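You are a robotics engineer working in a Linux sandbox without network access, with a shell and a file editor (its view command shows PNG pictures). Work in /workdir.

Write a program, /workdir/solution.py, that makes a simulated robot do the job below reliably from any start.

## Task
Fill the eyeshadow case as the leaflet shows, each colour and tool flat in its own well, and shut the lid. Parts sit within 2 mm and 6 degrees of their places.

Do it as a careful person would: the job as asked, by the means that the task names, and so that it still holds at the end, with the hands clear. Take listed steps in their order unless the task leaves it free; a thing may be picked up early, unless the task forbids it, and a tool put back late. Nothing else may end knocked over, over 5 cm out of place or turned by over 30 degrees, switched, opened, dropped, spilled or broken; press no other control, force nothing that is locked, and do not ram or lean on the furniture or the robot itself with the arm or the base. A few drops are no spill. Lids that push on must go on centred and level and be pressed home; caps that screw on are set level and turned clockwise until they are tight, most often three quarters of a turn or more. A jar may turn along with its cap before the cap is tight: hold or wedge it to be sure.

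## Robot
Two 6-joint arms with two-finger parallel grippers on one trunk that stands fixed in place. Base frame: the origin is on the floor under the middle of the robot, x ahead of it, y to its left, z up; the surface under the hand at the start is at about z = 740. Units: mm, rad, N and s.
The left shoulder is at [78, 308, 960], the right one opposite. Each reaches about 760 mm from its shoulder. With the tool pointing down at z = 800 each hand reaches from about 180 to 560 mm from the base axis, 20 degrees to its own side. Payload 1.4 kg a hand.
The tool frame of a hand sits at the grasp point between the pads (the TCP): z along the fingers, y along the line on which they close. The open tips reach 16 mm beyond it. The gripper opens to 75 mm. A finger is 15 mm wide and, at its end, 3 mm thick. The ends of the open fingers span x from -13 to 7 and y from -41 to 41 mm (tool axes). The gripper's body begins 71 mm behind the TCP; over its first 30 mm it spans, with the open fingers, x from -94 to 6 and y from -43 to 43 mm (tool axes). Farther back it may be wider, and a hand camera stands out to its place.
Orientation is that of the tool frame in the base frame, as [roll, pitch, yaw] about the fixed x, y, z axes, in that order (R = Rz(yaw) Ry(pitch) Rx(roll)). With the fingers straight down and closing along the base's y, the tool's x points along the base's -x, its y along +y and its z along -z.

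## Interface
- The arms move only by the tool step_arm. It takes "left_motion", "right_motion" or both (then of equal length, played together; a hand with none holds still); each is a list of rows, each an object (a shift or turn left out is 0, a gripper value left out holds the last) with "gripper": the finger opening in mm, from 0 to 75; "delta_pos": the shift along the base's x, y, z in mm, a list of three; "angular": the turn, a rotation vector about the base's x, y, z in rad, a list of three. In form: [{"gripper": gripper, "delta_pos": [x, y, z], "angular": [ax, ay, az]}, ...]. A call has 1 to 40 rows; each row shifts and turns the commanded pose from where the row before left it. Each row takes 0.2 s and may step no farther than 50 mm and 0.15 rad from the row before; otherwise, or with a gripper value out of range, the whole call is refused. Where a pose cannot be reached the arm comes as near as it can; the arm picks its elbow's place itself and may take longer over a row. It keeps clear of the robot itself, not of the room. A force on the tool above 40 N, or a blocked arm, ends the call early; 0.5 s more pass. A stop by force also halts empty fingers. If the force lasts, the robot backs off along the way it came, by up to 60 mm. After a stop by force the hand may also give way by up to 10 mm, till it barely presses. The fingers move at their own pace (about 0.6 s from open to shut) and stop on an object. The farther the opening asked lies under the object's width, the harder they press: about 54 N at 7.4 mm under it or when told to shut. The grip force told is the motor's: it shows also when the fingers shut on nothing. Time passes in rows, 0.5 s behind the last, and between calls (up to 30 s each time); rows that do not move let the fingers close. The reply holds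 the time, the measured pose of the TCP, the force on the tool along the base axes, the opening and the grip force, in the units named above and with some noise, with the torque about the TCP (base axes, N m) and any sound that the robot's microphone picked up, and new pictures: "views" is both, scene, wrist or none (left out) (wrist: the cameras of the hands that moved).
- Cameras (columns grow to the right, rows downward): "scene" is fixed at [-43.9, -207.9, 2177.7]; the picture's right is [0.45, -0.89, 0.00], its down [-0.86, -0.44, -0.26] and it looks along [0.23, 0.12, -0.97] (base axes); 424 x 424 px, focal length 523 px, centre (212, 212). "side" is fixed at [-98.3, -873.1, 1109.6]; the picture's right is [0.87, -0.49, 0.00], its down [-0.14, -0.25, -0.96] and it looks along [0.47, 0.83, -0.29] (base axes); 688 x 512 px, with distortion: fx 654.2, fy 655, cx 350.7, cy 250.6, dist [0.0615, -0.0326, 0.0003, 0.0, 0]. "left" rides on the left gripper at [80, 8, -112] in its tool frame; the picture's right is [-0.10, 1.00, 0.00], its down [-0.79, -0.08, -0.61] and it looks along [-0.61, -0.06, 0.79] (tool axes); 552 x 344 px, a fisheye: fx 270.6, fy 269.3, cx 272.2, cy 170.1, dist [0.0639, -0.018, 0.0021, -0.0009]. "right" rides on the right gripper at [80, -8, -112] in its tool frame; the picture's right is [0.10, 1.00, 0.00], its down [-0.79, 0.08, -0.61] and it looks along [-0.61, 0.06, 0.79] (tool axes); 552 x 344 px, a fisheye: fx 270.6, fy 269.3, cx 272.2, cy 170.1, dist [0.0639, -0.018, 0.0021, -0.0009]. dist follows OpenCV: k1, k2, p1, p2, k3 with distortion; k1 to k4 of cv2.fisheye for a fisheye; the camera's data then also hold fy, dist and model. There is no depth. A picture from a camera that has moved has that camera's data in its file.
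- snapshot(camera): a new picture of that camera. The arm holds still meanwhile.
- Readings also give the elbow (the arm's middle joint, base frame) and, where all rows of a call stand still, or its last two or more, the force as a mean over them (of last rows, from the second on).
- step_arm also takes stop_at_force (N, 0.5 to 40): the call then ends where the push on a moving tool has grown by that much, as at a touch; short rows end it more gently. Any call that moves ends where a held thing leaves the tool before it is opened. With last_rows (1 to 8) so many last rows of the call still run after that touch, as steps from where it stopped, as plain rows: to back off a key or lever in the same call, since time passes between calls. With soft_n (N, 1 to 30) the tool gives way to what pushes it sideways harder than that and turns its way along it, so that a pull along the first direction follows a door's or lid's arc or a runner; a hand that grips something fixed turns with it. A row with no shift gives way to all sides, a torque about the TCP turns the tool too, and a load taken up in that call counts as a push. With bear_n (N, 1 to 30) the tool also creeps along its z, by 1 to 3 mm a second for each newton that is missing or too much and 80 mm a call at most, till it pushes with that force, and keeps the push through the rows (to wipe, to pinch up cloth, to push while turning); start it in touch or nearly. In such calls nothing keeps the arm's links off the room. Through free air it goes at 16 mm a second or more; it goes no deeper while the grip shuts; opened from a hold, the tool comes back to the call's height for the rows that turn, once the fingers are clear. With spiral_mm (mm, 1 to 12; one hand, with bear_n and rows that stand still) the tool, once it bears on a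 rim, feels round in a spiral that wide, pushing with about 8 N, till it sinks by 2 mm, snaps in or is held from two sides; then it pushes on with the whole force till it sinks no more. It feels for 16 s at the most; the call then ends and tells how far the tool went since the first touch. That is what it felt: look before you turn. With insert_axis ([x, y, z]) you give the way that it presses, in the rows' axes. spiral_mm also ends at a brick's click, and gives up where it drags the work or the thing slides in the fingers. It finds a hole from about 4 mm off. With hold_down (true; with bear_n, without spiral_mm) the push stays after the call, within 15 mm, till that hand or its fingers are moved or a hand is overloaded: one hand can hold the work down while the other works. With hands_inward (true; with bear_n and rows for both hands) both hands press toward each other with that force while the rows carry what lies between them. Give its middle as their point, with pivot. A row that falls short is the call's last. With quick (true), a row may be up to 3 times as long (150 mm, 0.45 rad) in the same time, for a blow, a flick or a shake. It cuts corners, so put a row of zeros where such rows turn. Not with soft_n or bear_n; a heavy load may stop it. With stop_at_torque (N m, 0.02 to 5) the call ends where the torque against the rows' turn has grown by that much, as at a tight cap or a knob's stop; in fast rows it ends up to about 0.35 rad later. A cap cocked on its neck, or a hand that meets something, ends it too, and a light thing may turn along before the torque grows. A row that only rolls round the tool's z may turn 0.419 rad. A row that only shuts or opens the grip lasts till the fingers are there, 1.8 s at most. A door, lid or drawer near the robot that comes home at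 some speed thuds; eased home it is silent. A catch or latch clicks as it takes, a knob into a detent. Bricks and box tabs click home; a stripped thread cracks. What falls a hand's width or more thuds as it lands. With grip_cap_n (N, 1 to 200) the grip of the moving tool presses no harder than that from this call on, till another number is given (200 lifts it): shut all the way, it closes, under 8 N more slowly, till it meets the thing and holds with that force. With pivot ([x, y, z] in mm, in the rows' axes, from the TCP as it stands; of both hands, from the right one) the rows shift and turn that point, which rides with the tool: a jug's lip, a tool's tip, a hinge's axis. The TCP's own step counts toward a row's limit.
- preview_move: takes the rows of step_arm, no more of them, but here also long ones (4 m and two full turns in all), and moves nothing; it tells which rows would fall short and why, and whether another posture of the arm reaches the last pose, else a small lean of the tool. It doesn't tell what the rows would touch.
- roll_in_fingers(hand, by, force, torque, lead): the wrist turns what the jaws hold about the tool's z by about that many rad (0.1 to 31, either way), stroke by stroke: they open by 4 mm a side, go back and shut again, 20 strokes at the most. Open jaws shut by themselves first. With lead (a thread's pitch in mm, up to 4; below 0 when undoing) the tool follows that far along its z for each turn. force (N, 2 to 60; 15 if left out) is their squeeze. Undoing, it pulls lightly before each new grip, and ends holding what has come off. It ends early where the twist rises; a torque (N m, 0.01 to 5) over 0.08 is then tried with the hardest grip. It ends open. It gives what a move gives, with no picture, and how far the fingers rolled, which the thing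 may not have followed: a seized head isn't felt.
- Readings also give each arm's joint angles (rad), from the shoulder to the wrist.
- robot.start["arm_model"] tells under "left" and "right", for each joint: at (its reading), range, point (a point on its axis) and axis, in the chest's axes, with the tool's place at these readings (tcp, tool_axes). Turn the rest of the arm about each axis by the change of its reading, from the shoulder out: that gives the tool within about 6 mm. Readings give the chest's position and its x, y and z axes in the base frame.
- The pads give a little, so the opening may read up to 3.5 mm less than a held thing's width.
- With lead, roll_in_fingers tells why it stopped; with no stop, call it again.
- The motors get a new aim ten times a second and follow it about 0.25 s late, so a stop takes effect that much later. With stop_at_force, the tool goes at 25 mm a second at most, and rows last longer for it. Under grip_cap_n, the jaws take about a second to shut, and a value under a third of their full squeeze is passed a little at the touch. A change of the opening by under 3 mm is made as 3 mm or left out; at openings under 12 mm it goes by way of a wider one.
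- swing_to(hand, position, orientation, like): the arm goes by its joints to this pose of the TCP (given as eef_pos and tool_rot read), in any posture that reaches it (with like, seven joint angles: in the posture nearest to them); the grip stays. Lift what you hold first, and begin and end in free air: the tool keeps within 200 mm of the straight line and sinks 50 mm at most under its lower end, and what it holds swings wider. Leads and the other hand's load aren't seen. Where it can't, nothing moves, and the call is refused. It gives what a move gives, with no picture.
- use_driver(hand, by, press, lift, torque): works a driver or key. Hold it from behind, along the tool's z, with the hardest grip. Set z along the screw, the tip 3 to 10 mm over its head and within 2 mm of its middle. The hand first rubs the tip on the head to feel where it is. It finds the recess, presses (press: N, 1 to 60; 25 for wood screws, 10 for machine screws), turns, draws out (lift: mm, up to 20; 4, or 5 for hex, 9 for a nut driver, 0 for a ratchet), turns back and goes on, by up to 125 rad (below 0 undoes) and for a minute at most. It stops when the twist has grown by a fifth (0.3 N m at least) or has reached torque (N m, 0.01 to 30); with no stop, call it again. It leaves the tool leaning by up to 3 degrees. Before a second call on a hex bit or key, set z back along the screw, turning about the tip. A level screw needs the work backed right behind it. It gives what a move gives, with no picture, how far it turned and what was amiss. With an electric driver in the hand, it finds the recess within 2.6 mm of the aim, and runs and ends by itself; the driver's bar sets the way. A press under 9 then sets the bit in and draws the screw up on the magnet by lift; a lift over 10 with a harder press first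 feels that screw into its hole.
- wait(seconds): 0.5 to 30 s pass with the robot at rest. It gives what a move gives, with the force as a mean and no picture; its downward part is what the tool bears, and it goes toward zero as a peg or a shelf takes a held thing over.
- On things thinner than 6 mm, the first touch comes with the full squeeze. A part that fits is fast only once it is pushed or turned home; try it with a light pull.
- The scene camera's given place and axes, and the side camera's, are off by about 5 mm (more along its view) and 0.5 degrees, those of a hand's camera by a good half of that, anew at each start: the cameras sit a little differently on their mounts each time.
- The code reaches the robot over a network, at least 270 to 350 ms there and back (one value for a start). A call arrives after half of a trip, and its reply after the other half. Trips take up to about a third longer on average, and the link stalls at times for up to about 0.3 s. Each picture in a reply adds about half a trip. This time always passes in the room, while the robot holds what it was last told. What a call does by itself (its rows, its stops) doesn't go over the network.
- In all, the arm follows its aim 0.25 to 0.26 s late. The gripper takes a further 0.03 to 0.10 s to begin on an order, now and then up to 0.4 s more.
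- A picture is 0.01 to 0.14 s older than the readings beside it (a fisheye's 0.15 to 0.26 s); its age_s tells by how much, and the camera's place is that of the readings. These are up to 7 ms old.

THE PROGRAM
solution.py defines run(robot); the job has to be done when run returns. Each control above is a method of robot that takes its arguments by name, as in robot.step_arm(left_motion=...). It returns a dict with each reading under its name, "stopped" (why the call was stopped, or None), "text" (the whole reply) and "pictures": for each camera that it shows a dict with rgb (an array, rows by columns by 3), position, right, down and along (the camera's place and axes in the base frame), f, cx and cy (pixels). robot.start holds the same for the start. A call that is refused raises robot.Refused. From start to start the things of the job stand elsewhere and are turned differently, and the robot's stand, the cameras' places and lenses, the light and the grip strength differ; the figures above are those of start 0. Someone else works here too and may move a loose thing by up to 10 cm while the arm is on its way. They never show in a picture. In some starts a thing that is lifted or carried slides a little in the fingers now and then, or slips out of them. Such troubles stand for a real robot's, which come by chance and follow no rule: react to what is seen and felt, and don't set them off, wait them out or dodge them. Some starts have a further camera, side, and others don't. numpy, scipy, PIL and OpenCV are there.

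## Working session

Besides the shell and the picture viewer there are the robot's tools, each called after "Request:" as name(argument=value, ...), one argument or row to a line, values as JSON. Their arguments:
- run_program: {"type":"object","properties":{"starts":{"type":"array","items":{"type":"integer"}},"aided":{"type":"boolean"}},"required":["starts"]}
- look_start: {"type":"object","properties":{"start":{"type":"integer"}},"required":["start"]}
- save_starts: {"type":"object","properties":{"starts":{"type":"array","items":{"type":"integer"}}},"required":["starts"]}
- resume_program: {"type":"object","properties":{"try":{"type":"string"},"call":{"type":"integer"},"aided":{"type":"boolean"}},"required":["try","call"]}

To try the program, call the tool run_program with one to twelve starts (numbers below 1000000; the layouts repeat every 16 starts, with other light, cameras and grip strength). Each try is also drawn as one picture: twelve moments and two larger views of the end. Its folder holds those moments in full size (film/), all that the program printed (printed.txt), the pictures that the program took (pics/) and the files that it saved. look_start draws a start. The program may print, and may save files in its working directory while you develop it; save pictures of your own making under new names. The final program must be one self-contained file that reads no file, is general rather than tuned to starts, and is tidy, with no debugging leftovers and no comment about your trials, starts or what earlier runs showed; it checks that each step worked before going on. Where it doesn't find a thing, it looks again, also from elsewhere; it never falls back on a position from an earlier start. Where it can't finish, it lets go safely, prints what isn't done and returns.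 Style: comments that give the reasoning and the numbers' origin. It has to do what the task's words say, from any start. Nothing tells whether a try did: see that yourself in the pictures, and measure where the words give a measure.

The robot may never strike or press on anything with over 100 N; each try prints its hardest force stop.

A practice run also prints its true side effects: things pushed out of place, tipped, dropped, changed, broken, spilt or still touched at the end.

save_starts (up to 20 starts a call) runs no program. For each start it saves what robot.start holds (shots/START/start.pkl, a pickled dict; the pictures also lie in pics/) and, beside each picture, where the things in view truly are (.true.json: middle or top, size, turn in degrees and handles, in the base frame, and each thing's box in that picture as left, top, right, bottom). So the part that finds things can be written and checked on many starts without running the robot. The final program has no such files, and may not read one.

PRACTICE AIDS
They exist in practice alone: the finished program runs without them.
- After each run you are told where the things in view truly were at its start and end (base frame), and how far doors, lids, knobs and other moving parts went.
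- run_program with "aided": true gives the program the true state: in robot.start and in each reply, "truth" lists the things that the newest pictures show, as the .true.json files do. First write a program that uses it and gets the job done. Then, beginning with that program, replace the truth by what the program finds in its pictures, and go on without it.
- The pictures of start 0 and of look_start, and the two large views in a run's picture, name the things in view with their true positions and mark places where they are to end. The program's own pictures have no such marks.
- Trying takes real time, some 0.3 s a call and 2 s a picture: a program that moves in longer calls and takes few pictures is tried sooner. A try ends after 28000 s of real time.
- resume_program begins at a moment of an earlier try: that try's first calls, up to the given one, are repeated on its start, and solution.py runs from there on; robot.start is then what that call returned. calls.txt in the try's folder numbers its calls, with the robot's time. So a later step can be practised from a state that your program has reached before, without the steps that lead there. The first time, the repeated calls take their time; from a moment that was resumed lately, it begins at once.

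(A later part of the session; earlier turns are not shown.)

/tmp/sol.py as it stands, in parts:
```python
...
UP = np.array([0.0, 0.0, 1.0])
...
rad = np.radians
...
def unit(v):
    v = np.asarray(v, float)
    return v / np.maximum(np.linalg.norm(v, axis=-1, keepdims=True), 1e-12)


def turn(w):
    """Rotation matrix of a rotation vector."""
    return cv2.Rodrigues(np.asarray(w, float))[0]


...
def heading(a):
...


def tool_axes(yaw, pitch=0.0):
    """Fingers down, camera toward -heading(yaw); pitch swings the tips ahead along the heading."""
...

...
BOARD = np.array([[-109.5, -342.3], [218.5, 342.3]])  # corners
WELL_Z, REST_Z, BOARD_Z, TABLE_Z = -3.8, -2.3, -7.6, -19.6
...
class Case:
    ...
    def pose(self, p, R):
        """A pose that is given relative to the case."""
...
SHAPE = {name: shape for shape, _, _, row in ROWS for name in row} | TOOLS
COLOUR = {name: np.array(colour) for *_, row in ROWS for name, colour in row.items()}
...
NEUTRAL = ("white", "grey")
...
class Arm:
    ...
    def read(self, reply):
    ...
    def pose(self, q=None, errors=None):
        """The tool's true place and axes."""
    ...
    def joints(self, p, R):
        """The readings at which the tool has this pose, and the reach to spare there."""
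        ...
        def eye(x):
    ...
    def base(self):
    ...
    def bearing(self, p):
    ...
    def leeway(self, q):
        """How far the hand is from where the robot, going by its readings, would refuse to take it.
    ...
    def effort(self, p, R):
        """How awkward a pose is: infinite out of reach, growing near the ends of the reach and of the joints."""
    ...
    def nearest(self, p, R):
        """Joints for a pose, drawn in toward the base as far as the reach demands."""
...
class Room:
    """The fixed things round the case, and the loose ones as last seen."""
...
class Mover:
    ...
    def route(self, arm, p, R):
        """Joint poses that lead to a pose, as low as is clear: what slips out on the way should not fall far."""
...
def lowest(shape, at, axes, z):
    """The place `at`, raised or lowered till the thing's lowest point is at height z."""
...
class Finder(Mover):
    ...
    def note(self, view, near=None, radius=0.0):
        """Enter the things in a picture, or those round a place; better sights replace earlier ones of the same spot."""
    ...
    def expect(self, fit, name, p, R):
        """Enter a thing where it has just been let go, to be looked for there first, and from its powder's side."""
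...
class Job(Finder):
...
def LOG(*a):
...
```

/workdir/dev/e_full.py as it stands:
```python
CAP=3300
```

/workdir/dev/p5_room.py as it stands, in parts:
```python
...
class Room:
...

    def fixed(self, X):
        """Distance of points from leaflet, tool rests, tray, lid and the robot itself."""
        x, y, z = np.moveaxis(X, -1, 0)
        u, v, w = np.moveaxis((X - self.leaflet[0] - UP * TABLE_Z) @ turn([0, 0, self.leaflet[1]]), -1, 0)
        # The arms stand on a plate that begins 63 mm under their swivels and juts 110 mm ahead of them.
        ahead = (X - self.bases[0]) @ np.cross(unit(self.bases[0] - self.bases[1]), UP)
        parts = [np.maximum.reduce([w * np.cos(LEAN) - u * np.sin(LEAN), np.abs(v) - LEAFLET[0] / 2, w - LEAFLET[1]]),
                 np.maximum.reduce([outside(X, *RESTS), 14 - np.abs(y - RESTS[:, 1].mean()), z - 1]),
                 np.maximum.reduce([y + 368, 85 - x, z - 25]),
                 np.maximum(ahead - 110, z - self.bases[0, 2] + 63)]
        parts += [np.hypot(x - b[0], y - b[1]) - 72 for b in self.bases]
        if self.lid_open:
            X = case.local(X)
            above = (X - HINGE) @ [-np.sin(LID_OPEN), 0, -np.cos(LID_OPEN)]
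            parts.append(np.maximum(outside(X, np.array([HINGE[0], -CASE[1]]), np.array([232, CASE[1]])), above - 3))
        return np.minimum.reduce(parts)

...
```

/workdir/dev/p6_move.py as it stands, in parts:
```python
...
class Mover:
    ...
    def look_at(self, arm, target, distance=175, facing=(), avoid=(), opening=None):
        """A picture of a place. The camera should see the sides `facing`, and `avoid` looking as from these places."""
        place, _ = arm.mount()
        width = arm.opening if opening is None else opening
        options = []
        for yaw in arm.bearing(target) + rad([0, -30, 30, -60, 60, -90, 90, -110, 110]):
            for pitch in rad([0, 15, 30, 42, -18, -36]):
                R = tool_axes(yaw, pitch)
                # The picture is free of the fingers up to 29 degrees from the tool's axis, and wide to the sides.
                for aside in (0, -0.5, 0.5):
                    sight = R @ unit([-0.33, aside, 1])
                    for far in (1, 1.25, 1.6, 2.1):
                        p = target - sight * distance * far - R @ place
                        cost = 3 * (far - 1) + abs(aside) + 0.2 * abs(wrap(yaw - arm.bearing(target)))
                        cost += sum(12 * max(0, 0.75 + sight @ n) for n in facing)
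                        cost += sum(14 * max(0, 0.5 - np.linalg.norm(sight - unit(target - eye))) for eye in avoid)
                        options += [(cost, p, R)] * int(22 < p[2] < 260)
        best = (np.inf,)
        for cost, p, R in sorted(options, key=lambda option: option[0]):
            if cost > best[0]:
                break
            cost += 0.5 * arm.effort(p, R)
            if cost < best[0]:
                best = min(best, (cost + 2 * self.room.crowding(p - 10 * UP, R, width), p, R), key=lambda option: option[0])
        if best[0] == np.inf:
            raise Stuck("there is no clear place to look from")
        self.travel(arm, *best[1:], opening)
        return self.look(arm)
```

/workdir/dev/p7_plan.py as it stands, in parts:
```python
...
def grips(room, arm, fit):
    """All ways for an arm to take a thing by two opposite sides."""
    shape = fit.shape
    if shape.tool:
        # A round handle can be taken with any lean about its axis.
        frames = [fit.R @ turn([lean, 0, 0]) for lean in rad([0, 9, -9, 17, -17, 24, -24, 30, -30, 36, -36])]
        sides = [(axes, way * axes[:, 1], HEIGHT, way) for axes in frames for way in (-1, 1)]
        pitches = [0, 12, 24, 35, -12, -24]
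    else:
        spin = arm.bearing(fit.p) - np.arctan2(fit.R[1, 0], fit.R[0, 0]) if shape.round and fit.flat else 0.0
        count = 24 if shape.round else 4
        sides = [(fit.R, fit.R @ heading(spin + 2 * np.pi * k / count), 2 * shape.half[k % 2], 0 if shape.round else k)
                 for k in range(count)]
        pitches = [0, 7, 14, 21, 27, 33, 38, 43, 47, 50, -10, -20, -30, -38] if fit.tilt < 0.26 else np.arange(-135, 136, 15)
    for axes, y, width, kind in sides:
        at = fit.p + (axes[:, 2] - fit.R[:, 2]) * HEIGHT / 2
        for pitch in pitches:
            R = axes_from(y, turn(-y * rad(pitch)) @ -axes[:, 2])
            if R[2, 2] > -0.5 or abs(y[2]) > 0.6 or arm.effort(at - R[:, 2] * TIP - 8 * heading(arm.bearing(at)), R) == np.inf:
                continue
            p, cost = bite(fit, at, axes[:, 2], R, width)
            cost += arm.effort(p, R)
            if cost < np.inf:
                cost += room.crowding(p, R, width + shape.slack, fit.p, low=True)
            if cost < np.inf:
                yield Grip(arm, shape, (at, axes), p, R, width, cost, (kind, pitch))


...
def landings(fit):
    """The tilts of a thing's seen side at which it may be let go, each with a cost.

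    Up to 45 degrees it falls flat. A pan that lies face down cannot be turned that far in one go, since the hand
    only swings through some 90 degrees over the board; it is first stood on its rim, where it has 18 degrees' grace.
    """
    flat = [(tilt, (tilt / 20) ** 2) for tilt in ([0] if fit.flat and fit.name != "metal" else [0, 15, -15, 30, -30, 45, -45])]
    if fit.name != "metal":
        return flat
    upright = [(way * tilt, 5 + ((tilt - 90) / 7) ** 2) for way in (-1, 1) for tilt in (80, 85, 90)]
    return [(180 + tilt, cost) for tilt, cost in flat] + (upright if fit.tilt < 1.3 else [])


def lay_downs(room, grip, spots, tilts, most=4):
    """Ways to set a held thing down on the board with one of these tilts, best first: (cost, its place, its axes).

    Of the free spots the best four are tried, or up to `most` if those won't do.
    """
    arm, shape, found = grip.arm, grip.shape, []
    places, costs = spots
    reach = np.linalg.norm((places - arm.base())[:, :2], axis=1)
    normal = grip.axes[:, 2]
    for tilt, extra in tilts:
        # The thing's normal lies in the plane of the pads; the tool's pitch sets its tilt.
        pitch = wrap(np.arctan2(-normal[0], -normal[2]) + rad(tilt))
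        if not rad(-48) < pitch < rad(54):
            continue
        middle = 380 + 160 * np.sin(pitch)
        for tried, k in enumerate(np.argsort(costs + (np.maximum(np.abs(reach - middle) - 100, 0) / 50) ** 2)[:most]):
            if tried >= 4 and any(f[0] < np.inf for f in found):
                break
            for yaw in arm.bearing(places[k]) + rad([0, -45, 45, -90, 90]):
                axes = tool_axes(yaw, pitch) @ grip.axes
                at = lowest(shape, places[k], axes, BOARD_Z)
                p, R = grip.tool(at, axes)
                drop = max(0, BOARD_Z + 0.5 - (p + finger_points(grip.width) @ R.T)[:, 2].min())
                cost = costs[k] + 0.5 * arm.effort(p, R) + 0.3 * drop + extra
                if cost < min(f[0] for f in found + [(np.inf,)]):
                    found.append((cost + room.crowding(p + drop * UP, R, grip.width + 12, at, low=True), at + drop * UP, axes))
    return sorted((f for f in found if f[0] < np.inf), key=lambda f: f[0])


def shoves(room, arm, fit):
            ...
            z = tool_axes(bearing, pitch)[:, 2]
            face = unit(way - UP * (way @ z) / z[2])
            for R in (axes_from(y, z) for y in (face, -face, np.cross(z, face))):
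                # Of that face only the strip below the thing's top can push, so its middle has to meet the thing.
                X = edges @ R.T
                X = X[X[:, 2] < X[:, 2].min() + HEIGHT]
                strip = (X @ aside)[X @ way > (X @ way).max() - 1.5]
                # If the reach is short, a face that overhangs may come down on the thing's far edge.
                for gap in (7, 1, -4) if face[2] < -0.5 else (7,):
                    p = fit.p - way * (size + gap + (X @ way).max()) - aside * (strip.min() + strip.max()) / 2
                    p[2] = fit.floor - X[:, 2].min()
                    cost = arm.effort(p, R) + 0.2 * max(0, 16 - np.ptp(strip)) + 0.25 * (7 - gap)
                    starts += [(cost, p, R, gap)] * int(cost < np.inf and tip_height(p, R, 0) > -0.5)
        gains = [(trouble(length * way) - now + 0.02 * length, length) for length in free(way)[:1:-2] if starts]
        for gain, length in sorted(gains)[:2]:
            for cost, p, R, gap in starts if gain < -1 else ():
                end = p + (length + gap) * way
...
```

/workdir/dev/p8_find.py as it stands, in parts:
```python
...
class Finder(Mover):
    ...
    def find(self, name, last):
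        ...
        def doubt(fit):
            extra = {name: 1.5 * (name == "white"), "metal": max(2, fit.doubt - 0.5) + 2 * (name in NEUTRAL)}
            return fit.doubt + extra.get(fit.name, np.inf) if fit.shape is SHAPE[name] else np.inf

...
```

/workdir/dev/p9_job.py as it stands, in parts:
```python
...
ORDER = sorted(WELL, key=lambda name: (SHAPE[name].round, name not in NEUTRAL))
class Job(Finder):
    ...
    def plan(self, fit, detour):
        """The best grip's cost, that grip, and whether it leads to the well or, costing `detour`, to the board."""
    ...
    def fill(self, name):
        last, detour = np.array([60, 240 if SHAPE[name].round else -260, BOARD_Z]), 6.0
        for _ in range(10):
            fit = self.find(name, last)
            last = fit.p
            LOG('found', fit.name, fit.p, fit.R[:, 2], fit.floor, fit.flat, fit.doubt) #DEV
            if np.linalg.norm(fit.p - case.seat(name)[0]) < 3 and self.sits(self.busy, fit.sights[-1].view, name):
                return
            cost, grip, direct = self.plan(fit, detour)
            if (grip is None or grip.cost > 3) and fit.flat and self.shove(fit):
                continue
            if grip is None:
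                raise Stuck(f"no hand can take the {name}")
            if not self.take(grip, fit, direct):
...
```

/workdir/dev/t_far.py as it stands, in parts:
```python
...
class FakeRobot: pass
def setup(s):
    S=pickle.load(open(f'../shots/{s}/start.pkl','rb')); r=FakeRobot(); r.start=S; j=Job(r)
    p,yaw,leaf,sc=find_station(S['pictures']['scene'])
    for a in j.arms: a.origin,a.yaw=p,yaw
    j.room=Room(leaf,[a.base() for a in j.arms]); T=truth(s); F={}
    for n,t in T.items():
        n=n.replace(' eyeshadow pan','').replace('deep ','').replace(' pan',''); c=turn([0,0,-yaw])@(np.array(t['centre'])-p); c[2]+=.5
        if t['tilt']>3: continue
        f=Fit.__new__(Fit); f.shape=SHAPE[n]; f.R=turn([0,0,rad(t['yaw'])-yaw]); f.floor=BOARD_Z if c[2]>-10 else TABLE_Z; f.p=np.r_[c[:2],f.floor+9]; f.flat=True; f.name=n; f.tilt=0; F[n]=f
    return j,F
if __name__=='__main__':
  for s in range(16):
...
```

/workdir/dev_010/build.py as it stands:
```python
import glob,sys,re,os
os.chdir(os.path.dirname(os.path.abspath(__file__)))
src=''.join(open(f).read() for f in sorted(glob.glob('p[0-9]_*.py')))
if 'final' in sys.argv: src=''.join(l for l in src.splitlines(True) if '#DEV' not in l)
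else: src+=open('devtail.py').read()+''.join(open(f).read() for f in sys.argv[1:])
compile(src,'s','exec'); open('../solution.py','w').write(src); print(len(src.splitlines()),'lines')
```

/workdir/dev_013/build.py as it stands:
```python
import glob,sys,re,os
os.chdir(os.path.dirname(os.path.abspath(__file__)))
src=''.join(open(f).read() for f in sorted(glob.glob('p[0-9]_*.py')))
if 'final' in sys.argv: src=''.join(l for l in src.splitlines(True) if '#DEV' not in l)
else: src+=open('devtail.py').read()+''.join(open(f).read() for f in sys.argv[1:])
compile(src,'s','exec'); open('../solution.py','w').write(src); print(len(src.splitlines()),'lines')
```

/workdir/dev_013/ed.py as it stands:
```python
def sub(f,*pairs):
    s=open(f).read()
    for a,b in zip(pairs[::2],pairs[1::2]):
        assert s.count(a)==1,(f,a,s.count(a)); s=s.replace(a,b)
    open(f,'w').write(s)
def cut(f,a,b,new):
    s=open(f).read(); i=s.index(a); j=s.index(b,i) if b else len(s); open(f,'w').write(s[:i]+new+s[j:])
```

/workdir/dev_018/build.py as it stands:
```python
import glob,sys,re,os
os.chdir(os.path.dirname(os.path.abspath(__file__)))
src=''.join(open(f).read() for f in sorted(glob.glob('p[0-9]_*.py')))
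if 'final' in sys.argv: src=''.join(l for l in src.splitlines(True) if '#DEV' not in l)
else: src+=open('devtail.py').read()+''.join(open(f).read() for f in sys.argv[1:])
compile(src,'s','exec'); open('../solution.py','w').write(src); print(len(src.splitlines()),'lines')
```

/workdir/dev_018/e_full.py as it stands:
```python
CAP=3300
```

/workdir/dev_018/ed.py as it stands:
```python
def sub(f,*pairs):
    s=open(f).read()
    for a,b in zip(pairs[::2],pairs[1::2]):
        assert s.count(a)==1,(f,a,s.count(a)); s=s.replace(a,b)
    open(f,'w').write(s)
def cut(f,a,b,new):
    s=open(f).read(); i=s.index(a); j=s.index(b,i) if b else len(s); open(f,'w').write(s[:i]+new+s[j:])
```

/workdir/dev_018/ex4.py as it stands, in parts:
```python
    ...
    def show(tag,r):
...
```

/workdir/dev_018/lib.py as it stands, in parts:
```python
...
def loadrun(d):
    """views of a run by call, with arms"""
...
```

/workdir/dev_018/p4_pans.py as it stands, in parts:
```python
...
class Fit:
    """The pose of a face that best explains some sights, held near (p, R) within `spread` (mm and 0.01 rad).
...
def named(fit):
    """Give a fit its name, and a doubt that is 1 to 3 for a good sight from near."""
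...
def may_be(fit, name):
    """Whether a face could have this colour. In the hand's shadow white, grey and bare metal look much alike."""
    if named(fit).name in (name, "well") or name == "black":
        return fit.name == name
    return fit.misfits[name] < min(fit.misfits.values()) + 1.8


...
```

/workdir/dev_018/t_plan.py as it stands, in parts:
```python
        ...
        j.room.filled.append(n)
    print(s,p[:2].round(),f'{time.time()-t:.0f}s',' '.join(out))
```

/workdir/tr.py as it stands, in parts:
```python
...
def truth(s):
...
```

```bash
cd /workdir/dev; sed -i 's/for gap in (7, 1, -4) if/for gap in (7, 1, -4, -9) if/' p7_plan.py; awk '$1>=296 && $1<=400' ../runs/017_start51/log.txt | grep -v -E " (trim|off|TEXT|sits)" | cut -c1-230 | head -60; awk '$1>=76 && $1<=90' ../runs/017_start52/log.txt | grep -v -E " (trim|off|sits)" | cut -c1-230 | head -20; python3 - <<'E'
from t_far import *
for s in range(16):
    j,F=setup(s); a=j.arms[0]
    out=[]
    for n,t in truth(s).items():
        if 'pan' in n and t['centre'][0]<285: out.append(f"{n.split()[-3 if 'eyeshadow' in n else -2]}{np.round(t['centre'][:2])}t{t['tilt']}")
    print(s,a.origin[:2].round(),round(np.degrees(a.yaw)),out)
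E
```

```text
298 802 note ((green 89 296 1 0 1.8) (teal 81 165 1 0 1.4) (orange -101 240 1 0 2.2) (brown -37 323 1 0 2.0) (red 104 231 1 0 3.1) (pink -2 243 1 0 1.4) (grey 215 307 1 0 2.4))
300 810 note ((teal 80 166 1 0 1.7) (red 103 233 1 0 1.9) (purple 143 308 1 0 2.0) (pink -2 245 1 0 1.1) (green 83 299 6 92 2.5) (grey 214 311 2 0 2.6))
302 817 note ((purple 144 309 1 0 1.2) (red 104 233 1 0 1.8) (brown -38 322 1 0 2.7) (green 89 298 1 0 1.5) (yellow 280 271 -11 0 2.1) (grey 212 315 6 94 3.5))
304 825 note ((orange -102 241 1 0 1.7) (pink -4 246 1 0 1.4) (brown -38 323 1 0 3.2) (white -119 121 -6 98 1.8) (green 86 298 1 0 1.6) (metal 257 208 -4 43 5.0))
306 832 note ()
308 838 note ((metal -120 121 -4 48 1.6))
310 843 note ()
312 848 note ((white -119 121 -4 38 1.2))
312 848 found white [-118.99  120.79   -4.21] [ 0.45 -0.42  0.79] -19.60 False 1.19
312 848 plan white 7.85 (left (0 15) 1.10) False
314 855 gone None
314 855 note ((orange -102 241 1 0 2.1) (metal -120 121 -4 47 1.6))
317 866 note ((orange -101 239 1 0 1.7) (rose -103 -186 2 0 2.4) (metal -156 -144 -6 9 4.9))
319 876 note ((green 87 297 1 0 1.6) (red 101 233 1 0 1.8) (purple 141 308 1 0 2.6) (white -119 121 -6 86 1.5) (blue -36 32 9 0 2.7) (pink -4 245 1 0 1.6) (grey 211 310 1 0 2.8) (bronze -123 -36 -3 18 2.0) (champagne 218 439 -8 5 
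321 883 note ((metal -119 121 -4 47 1.6))
323 888 note ()
325 893 note ((white -120 121 -4 49 1.1))
327 898 note ((blue -35 18 10 85 1.4) (white -119 121 -4 48 2.0))
329 905 note ((white -119 120 -4 47 1.3))
331 912 note ((metal -119 121 -4 47 1.8))
333 918 note ((pink -4 244 1 0 2.0) (brown -37 323 1 0 2.0) (orange -102 240 1 0 2.7) (metal -109 3 12 75 2.5))
335 925 note ((red 104 233 1 0 1.9) (brown -38 322 1 0 2.1) (orange -102 239 1 0 2.0) (pink -3 244 1 0 1.2) (teal 83 171 6 89 3.7) (champagne -96 51 11 22 2.2) (champagne -116 39 -1 20 3.1) (champagne -108 205 3 4 4.4) (champagne 
338 938 note ((purple 144 308 1 0 1.5) (brown -37 323 1 0 2.8) (green 89 297 1 0 1.7) (grey 215 309 2 2 2.6))
341 952 note ((champagne 11 -338 2 0 2.1) (pearl -85 -314 2 0 2.1) (brush 1 -232 2 0 1.7) (pencil 88 -237 6 0 1.4))
343 961 note ((bronze -123 -39 -2 21 2.2) (champagne 9 -345 2 1 3.0) (rose -104 -188 2 1 2.9) (champagne -159 -225 -3 89 4.6) (applicator 134 -242 7 0 2.1) (brush 1 -238 2 0 1.6) (pencil 88 -242 7 0 1.8))
345 968 note ((champagne 8 -341 1 0 3.6) (metal -67 -59 15 16 4.6) (champagne -120 -88 -4 15 4.4) (applicator 131 -236 8 2 2.3) (brush -1 -237 2 1 2.4) (pencil 84 -241 6 0 3.6))
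347 976 note ((orange -101 239 1 0 2.2) (red 105 232 1 0 1.7) (teal 82 165 1 0 1.9) (yellow 282 269 -11 0 2.5) (pink -1 244 1 0 1.5) (grey 211 310 7 84 4.3))
349 983 note ((brown -38 323 1 0 3.3) (champagne -101 226 11 20 4.9) (pearl -77 311 10 25 4.6))
351 989 note ((orange -101 239 1 0 1.3) (brown -38 322 1 0 1.4) (pink -4 245 1 0 1.8))
354 998 note ((champagne 11 -333 1 0 1.6) (applicator 132 -234 6 0 1.2))
356 1007 note ((pearl -82 -311 2 0 2.2) (rose -100 -183 2 0 3.4) (champagne 11 -335 1 0 3.4))
358 1013 note ((bronze -123 -35 -2 19 2.2))
361 1020 note ((teal 81 164 1 0 2.3) (pink -2 246 1 0 1.7) (champagne -157 85 0 79 4.8))
363 1027 note ((orange -100 238 1 0 3.1) (blue -40 22 13 95 2.7))
364 1033 STOPPED None right [-148.17  213.19   88.64] [-0.    0.02 -1.  ] [70. 47. 67. 61. 90. 96.]
367 1045 note ((brown -37 322 1 0 1.6) (purple 144 309 1 0 2.5) (green 89 298 1 0 1.9) (black -117 351 -5 84 2.0) (grey 216 312 1 0 2.1))
370 1051 note ((green 88 299 1 0 1.8) (brown -37 323 1 0 2.5) (orange -101 240 1 0 1.9) (pink -3 246 1 0 1.4))
370 1051 found metal [-120.79  116.13    5.25] [-0.74 -0.    0.68] -19.60 False 3.90
370 1051 plan metal 12.14 (left (0 -60) 0.23) False
372 1058 sight [-120.79  116.13    5.25] [-2.12  5.52 -0.17] [-0.28 -0.98 -0.31] 1.00 -0.86
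373 1061   settle [-0.91  0.1   0.58] [  1.66  -3.71   6.07 -11.64   2.     3.77] [  5.   9.  -2. -19.  11.   8.] [ 0.  1. -0. -1.  0.  0.]
373 1061 round it [-0.44  0.81  0.58]
374 1063 STOPPED stopped in row 4 (left hand): the held thing left the tool; the commanded pose is now the measured one left [-116.59  122.54   18.22] [-0.21 -0.03 -0.98] [ 43.  35. 112.  43.  80.  43.]
374 1063 closed 20.00 1.40
374 1063 NOT HELD 20.00
379 1077 note ((orange -101 239 1 0 1.8) (rose -104 -186 2 0 2.2) (blue -26 30 13 97 2.1) (champagne -177 321 -2 20 4.9) (champagne -180 9 -2 20 5.0) (metal -119 120 -7 18 3.6))
381 1087 note ((purple 141 308 1 0 2.5) (red 101 233 1 0 1.6) (green 87 297 1 0 1.6) (grey 211 310 2 0 2.6) (white -119 122 -6 86 1.6) (pink -4 245 2 0 1.5) (bronze -123 -36 -3 18 2.5) (champagne -117 -72 2 96 4.3))
383 1094 note ((white -120 122 -4 45 1.8) (metal -107 132 5 102 4.1))
385 1099 note ((metal -120 122 -4 45 1.6))
387 1106 note ((pink -2 243 1 0 2.4) (white -119 121 -4 45 2.0))
389 1114 note ((brown -39 322 1 0 2.0) (pink -5 243 1 0 2.0) (orange -102 239 1 0 2.3) (rose -103 -181 1 0 3.6) (metal -111 21 8 90 3.9) (brush 0 -229 1 0 2.9))
391 1122 note ((red 104 233 1 0 1.9) (brown -38 322 1 0 2.0) (teal 81 166 1 0 2.8) (pink -3 244 1 0 1.1) (orange -103 239 1 0 2.0) (champagne -92 56 14 29 2.5) (pearl -74 91 12 26 4.9) (champagne -101 59 9 16 3.3) (pearl 275 -9 1 
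393 1133 note ((purple 145 309 1 0 1.7) (yellow 282 268 -11 0 2.0) (grey 219 310 1 0 2.7) (champagne 218 155 3 34 3.1))
393 1133 found metal [-120.04  122.35   -3.38] [-0.7   0.01  0.71] -19.60 False 1.59
393 1133 plan metal 12.26 (left (0 -60) 0.35) False
395 1140 sight [-120.04  122.35   -3.38] [-0.44 -1.09  0.01] [ 0.3  -0.74  0.31] 1.00 -0.16
396 1143   settle [-0.12 -0.68  1.13] [-1.15  5.03 -3.07 -0.06  1.4  -2.67] [  3.  18.  -9. -12.  11.   4.] [ 0.  1. -0. -1.  0.  0.]
396 1143 round it [-0.65 -0.22  1.13]
397 1145 closed 25.70 32.80
398 1146 held [-0.03  0.14 10.66] [ 0.87  0.02 -0.49] moved [-0.48  0.08 -0.  ] [-0.66 -0.58 -0.66] grow -0.34 1.00
77 263 DONE brush
81 274 note ((pink -117 164 -3 54 2.8) (white -100 238 2 0 2.2))
83 280 note ((metal -104 99 14 35 3.9) (brush -75 9 14 7 3.8))
85 285 note ()
87 292 note ()
87 292 found pink [-118.27  164.18   -3.27] [-0.82 -0.01  0.57] -19.60 False 3.14
87 292 plan pink 8.95 (left (0 -60) 0.07) False
88 295 TEXT (left hand out of reach, approached as far as the arm can: row 7 (row 7: the arm would meet the robot's body; short by 16.0 mm and 0.122 rad))
88 295 STOPPED None left [-293.15  139.85  164.98] [ 0.49 -0.07 -0.87] [108. -15. 130.  71. 120.  79.]
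89 297 TEXT (left hand out of reach, approached as far as the arm can: row 1 (row 1: the arm would meet the robot's body; short by 4.0 mm and 0.017 rad))
89 297 STOPPED None left [-292.64  139.83  165.08] [ 0.49 -0.07 -0.87] [108. -15. 130.  71. 120.  78.]
90 298 note ()
0 [ 384. -110.] 0 ['brown[271.  28.]t37']
1 [392. -98.] 1 ['bronze[ 269. -287.]t90']
2 [440. -20.] -1 []
3 [336. -60.] 0 ['white[225.  60.]t53', 'orange[239. 178.]t0', 'black[225. 288.]t36', 'pearl[ 255. -371.]t0', 'rose[ 238. -243.]t0', 'bronze[220. -98.]t21']
4 [330.   0.] 0 ['white[240. 226.]t0', 'pink[225. 152.]t58', 'green[225. 308.]t53', 'pearl[ 236. -343.]t0']
5 [496. -62.] -1 []
6 [340. -60.] -1 ['red[258. 195.]t0', 'teal[222. 103.]t38', 'black[249. 278.]t0', 'champagne[ 246. -409.]t29', 'rose[ 246. -255.]t0', 'bronze[ 275. -334.]t0']
7 [ 394. -102.] 1 ['orange[272.  52.]t39', 'pink[274.  -2.]t45', 'teal[275. 162.]t59', 'rose[274. -97.]t30']
8 [ 392. -116.] -1 ['black[270. -36.]t35', 'bronze[ 274. -143.]t46']
9 [ 390. -116.] 0 ['brown[269.  49.]t32', 'pearl[ 277. -319.]t28', 'bronze[ 275. -452.]t26']
10 [ 500. -108.] 1 []
11 [438.  40.] 0 []
12 [404. -60.] 0 ['teal[283. 198.]t0']
13 [ 438. -152.] 1 []
14 [ 386. -110.] 0 ['orange[281. -79.]t0', 'red[270.  14.]t90', 'green[ 275. -177.]t53', 'champagne[ 269. -253.]t20']
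15 [344. -62.] 0 ['orange[222. -80.]t37', 'red[254. 260.]t0', 'brown[240. 102.]t0', 'black[234. 151.]t0', 'pearl[ 226. -307.]t29', 'rose[ 243. -236.]t0']
```

```bash
cd /workdir/dev; cat > /tmp/e4.py <<'E'
from ed import *
sub('p5_room.py','''    def fixed(self, X):
        """Distance of points from leaflet, tool rests, tray, lid and the robot itself."""
''','''    def stand(self, X):
        """Distance of points from the arms' swivels, and from the plate 63 mm under these that juts 110 mm ahead."""
        ahead = (X - self.bases[0]) @ np.cross(unit(self.bases[0] - self.bases[1]), UP)
        swivels = [np.linalg.norm((X - base)[..., :2], axis=-1) - 72 for base in self.bases]
        return np.minimum.reduce([np.maximum(ahead - 110, X[..., 2] - self.bases[0, 2] + 63), *swivels])

    def fixed(self, X):
        """Distance of points from leaflet, tool rests, tray, lid and the robot itself."""
''','''        # The arms stand on a plate that begins 63 mm under their swivels and juts 110 mm ahead of them.
        ahead = (X - self.bases[0]) @ np.cross(unit(self.bases[0] - self.bases[1]), UP)
''','','''                 np.maximum.reduce([y + 368, 85 - x, z - 25]),
                 np.maximum(ahead - 110, z - self.bases[0, 2] + 63)]
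        parts += [np.hypot(x - b[0], y - b[1]) - 72 for b in self.bases]
''','''                 np.maximum.reduce([y + 368, 85 - x, z - 25]), self.stand(X)]
''')
sub('p6_move.py','''            cost += 0.5 * arm.effort(p, R)
            if cost < best[0]:
''','''            cost += 0.5 * arm.effort(p, R)
            if cost < best[0] and self.room.stand(np.linspace(p + R @ place, target, 20)).min() > 15:
''')
sub('p4_pans.py','''    """Whether a face could have this colour. In the hand's shadow white, grey and bare metal look much alike."""
    if named(fit).name in (name, "well") or name == "black":
        return fit.name == name
''','''    """Whether a face could have this colour. In shadow or aslant, white, grey and bare metal look much alike."""
    if named(fit).name in (name, "well") or name == "black":
        return fit.name == name
    if fit.tilt > 0.4 and {fit.name, name} < {*NEUTRAL, "metal"}:
        return True
''')
sub('p8_find.py','''max(2, fit.doubt - 0.5) + 2 * (name in NEUTRAL)}''','''max(2, fit.doubt - 0.5) + 2 * (name in NEUTRAL and fit.flat)}''')
sub('p9_job.py','''            last = fit.p
            LOG('found\'''','''            last = fit.p
            # What looks like metal while it leans may well be the white or the grey: laid flat, it will show.
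            if name in NEUTRAL and 0.26 < fit.tilt < 1.3:
                fit.name = name
            LOG('found\'''')
E
python3 -c "exec(open('/tmp/e4.py').read())"; cat > t_lean.py <<'E'
from t_far import *
def leaners(j,s):
    a=j.arms[0]; F={}
    for n,t in truth(s).items():
        n=n.replace(' eyeshadow pan','').replace('deep ','').replace(' pan',''); c=turn([0,0,-a.yaw])@(np.array(t['centre'])-a.origin)
        if t['tilt']<=3 or n not in COLOUR: continue
        d=np.array([BOARD[0,0]-c[0],c[0]-BOARD[1,0],BOARD[0,1]-c[1],c[1]-BOARD[1,1]]); out=np.array([[-1,0,0],[1,0,0],[0,-1,0],[0,1,0.]])[d.argmax()]
        tl=rad(t['tilt']); nz=out*np.sin(tl)+UP*np.cos(tl)
        lx=heading(rad(t['yaw'])-a.yaw); lx=unit(lx-nz*(lx@nz)) if not SHAPE[n].round else np.cross(UP,out)
        f=Fit.__new__(Fit); f.shape=SHAPE[n]; f.R=np.c_[lx,np.cross(nz,lx),nz]; f.floor=TABLE_Z; f.p=lowest(f.shape,c+4.5*nz,f.R,TABLE_Z); f.flat=False; f.name=n; f.tilt=tl
        if t['tilt']>170: f.name='metal'; f.R=np.eye(3); f.flat=True; f.tilt=0; f.p=np.r_[c[:2],TABLE_Z+9]
        F[n]=f
    return F
if __name__=='__main__':
  for s in map(int,sys.argv[1:]):
    j,F=setup(s); L=leaners(j,s); F.update(L); j.room.loose=list(F.values()); out=[]; t=time.time()
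    for n in ORDER:
        if n in F:
            f=F[n]
            if n in L or (turn(j.arms[0].yaw*UP)@f.p+j.arms[0].origin)[0]<290:
                c,g,d=j.plan(f,6)
                out.append(f"{n[:3]}t{np.degrees(f.tilt):.0f}:"+(f"{g.arm.name[0]}{g.kind[1]}{'' if d else '*'}({g.cost:.0f}/{c:.0f})"+(f"L{l:.0f}" if (l:=g.arm.leeway(g.arm.joints(g.p,g.R)[0]))<30 else '') if g else 'NONE'))
            j.room.loose=[x for x in j.room.loose if x is not f]
        j.room.filled.append(n)
    print(s,f'{time.time()-t:.0f}s',' '.join(out),flush=True)
E
(python3 t_lean.py 0 1 2 3 4 5 6 7 > /tmp/o1 2>&1 & python3 t_lean.py 8 9 10 11 12 13 14 15 > /tmp/o2 2>&1; wait); cat /tmp/o1 /tmp/o2
```

```text
0 3s peat22:r0*(0/8) chat32:r15*(0/9) blut0:l0(0/2) brot37:l-45*(1/9)L21
1 2s chat39:r30*(0/8) brot90:NONE orat37:l30*(10/17) pint49:l45*(12/20) blut35:l-30*(4/12)
2 2s brot22:r-15*(0/8) whit32:l45*(1/9) orat41:l30*(0/8) gret45:l-45*(0/8)
3 3s peat0:r-10(0/2)L29 rost0:r-20(0/2) brot21:r-45*(1/10)L21 whit53:l-60*(3/13)L9 orat0:l-20(0/2) blut90:l60*(1/10) blat36:l-30*(1/9)L19
4 2s peat0:r-10(1/7)L20 chat0:r-10(0/2) rost29:r-30*(1/8) whit0:l-20(0/2) pint58:l-60*(9/18)L7 gret53:l-75*(9/19)
5 4s brot24:r-15*(0/8) orat49:l45*(1/10) blut35:l-30*(0/9) blat53:l-45*(0/10)
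6 3s chat29:r0*(2/9)L16 rost0:r-20(0/2) brot0:r-10(0/2) redt0:l0(0/2)L29 gret36:l-30*(0/8) teat38:l-60*(1/10)L23 blat0:l7(1/3)L19
7 2s rost30:r-45*(0/9) orat39:l-45*(1/9)L18 pint45:l-60*(0/10) teat59:l-60*(2/12)L11 brot44:l-30*(3/10)
8 2s brot46:r-60*(0/9) pint49:l-30*(1/9) blat35:l-45*(0/8)L26
9 1s peat28:r-45*(0/9) chat19:r15*(1/8) brot26:r-45*(1/9) purt32:l60*(1/10) brot32:l-45*(0/8)
10 5s whit36:l-30*(0/9) orat90:l-45*(2/11) redt37:l30*(0/9) pint90:l-45*(2/11) brot33:l15*(1/9) blat0:l-38*(1/15)
11 1s redt41:l30*(0/8)
12 3s rost25:r15*(0/8) brot23:r15*(0/7) teat0:l-10(0/2) blut36:l15*(1/8)
13 1s chat38:r30*(0/8) blut37:l-30*(4/13)
14 4s chat20:r-30*(1/9)L18 orat0:r-10(0/2) redt90:NONE gret53:r-60*(1/10)L21 teat90:l60*(1/10) blat49:l30*(1/9)
15 6s peat29:r-45*(4/12)L16 rost0:r-20(0/2) brot35:r30*(2/9) whit0:l-10(0/2) orat37:r-60*(1/11)L24 redt0:l-10(0/2)L28 gret37:l-30*(0/8) blut37:l-30*(0/8) brot0:r-20(1/2) blat0:r-20(1/2)
```

```bash
cd /workdir/dev; cat > /tmp/e5.py <<'E'
from ed import *
cut('p7_plan.py','''    flat = [(tilt, (tilt / 20) ** 2)''','''def lay_downs(''','''    back = fit.name == "metal"
    flat = [(180 * back + tilt, (tilt / 20) ** 2) for tilt in ([0] if fit.flat and not back else [0, 15, -15, 30, -30, 45, -45])]
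    extra = 5 if back and fit.tilt < 1.3 else 14
    upright = [(way * tilt, extra + ((tilt - 90) / 7) ** 2) for way in (-1, 1) for tilt in (80, 85, 90)]
    return flat + upright * int(back or fit.tilt > 0.9)


''')
sub('p7_plan.py','''it is first stood on its rim, where it has 18 degrees' grace.
''','''it is first stood on its rim, where it has 18 degrees' grace.
    So is, at need, a pan that stands where the hand has no room to lean.
''','np.arange(-135, 136, 15)','np.arange(-140, 141, 10)')
E
python3 -c "exec(open('/tmp/e5.py').read())";(python3 t_lean.py 1 3 4 7 > /tmp/o1 2>&1 & python3 t_lean.py 10 13 14 15 > /tmp/o2 2>&1; wait); cat /tmp/o1 /tmp/o2
```

```text
1 3s chat39:r20*(0/8) brot90:r-100*(0/21)L26 orat37:l40*(9/17) pint49:l50*(11/20) blut35:l-30*(4/12)
3 4s peat0:r-10(0/2)L29 rost0:r-20(0/2) brot21:r-40*(2/10)L17 whit53:l-70*(1/11)L21 orat0:l-20(0/2) blut90:l60*(1/10) blat36:l-40*(1/9)L21
4 3s peat0:r-10(1/7)L20 chat0:r-10(0/2) rost29:r-30*(1/8) whit0:l-20(0/2) pint58:l-70*(8/17)L21 gret53:l-70*(9/18)L25
7 3s rost30:r-40*(0/9)L25 orat39:l-50*(0/8)L29 pint45:l-50*(1/9)L19 teat59:l-70*(0/10) brot44:l-30*(3/10)
10 7s whit36:l-30*(0/9) orat90:l-50*(1/10) redt37:l30*(0/9) pint90:l-50*(1/10) brot33:l10*(1/9) blat0:l-38*(1/15)
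13 1s chat38:r30*(0/8) blut37:l-30*(4/13)
14 5s chat20:r-40*(1/9) orat0:r-10(0/2) redt90:l-100*(0/21)L27 gret53:r-70*(0/10) teat90:l50*(2/10) blat49:l30*(1/9)
15 7s peat29:r-50*(6/14)L21 rost0:r-20(0/2) brot35:r30*(2/9) whit0:l-10(0/2) orat37:r-50*(2/10)L15 redt0:l-10(0/2)L28 gret37:l-30*(0/8) blut37:l-30*(0/8) brot0:r-20(1/2) blat0:r-20(1/2)
```

```bash
cd /workdir/dev; cat > t_tmp.py <<'E'
from t_far import *
r,get,calls=loadrun('017_start58')
S=dict(r['start']); fr=FakeRobot(); fr.start=S; j=Job(fr)
for a in j.arms: a.origin,a.yaw=r['origin'],r['yaw']; a.learnt=r['learnt'][a.name]; a.errors=a.learnt.copy()
j.room=Room(r['leaflet'],[a.base() for a in j.arms]); j.room.filled=['brush','white','grey']
import builtins
G=j.note.__func__.__globals__; G['LOG']=lambda *a: print(*a)
for c in (209,211,216,218,220,224,226,310,337,346):
    a,v=get(c,False); j.note(v)
print([(f.name,f.p.round(),round(f.doubt,1)) for f in j.room.loose])
a=j.arms[0]
for p0,p1 in (([-200,200,60],[-210,-60,60]),([-280,400,100],[-280,100,100]),([100,250,20],[0,50,20])):
    p0,p1=np.array(p0,float),np.array(p1,float)
    a.q=a.nearest(p0,tool_axes(a.bearing(p0))); t=time.time(); w=j.route(a,p1,tool_axes(a.bearing(p1))); print([a.pose(q)[0].round() for q in w],a.leeway(a.q),a.leeway(w[-1]),time.time()-t)
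f=j.seen[0][0]; j.expect(f,'black',f.p+30,f.R); print(j.seen[-1][0].name)
E
python3 t_tmp.py; echo "CAP=3900" > e_full.py; python3 build.py e_full.py
```

```text
note [('bronze', 27, -220, 1, 0, '2.1'), ('applicator', 125, -234, 10, 5, '1.8'), ('pencil', 85, -237, 6, 0, '1.7')]
note [('bronze', 23, -218, 1, 1, '1.7'), ('champagne', 103, -332, -10, 1, '2.6'), ('pencil', 73, -231, 10, 6, '1.6')]
note [('champagne', -154, -88, 3, 35, '4.8')]
note [('bronze', 24, -218, 1, 1, '1.4'), ('metal', -139, 228, -11, 0, '2.3'), ('pencil', 73, -231, 11, 7, '1.7')]
note [('bronze', 22, -217, 1, 1, '1.5'), ('pencil', 72, -230, 10, 6, '1.7')]
note [('blue', -30, 225, 1, 0, '2.0'), ('bronze', 23, -216, 1, 1, '2.3'), ('metal', 7, -192, 5, 11, '2.8'), ('pencil', 76, -228, 9, 3, '2.0')]
note [('metal', -139, 226, -11, 0, '4.0'), ('champagne', -238, 66, -3, 83, '4.1'), ('champagne', -156, 249, 8, 103, '4.4')]
note [('bronze', 24, -215, 1, 0, '2.3'), ('rose', -100, -269, 1, 0, '2.1'), ('metal', -60, -204, 7, 34, '3.6')]
note [('blue', -32, 228, 1, 0, '1.7'), ('brown', -40, 355, -4, 77, '2.4'), ('red', 40, 354, -5, 34, '2.8')]
note [('teal', 70, 205, 1, 0, '2.5'), ('blue', -32, 226, 1, 0, '1.9'), ('champagne', -223, 127, -7, 9, '2.6'), ('metal', 55, 189, 4, 10, '4.6')]
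[('applicator', array([ 125., -234.,   10.]), np.float64(1.8)), ('pencil', array([  85., -237.,    6.]), np.float64(1.7)), ('champagne', array([ 103., -332.,  -10.]), np.float64(2.6)), ('pencil', array([  73., -231.,   10.]), np.float64(1.6)), ('bronze', array([  24., -218.,    1.]), np.float64(1.4)), ('metal', array([-139.,  228.,  -11.]), np.float64(2.3)), ('metal', array([   7., -192.,    5.]), np.float64(2.8)), ('rose', array([-100., -269.,    1.]), np.float64(2.1)), ('blue', array([-32., 228.,   1.]), np.float64(1.7)), ('brown', array([-40., 355.,  -4.]), np.float64(2.4)), ('red', array([ 40., 354.,  -5.]), np.float64(2.8)), ('teal', array([ 70., 205.,   1.]), np.float64(2.5)), ('champagne', array([-223.,  127.,   -7.]), np.float64(2.6))]
[array([-200.,  200.,   60.]), array([-235.,  -11.,   60.]), array([-235.,  -11.,   60.])] 77.7858624505081 48.81953055959516 0.010625600814819336
tight route -10.788886148228144
[array([-280.,  400.,  100.]), array([-280.,  100.,  100.]), array([-280.,  100.,  100.])] -19.785974910210044 18.202584900738344 0.2982170581817627
[array([  7., 278.,  39.]), array([-81., 115.,  39.]), array([-79., 114.,  20.])] 237.4870594303825 168.25835142313207 0.0536961555480957
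black
2305 lines
```

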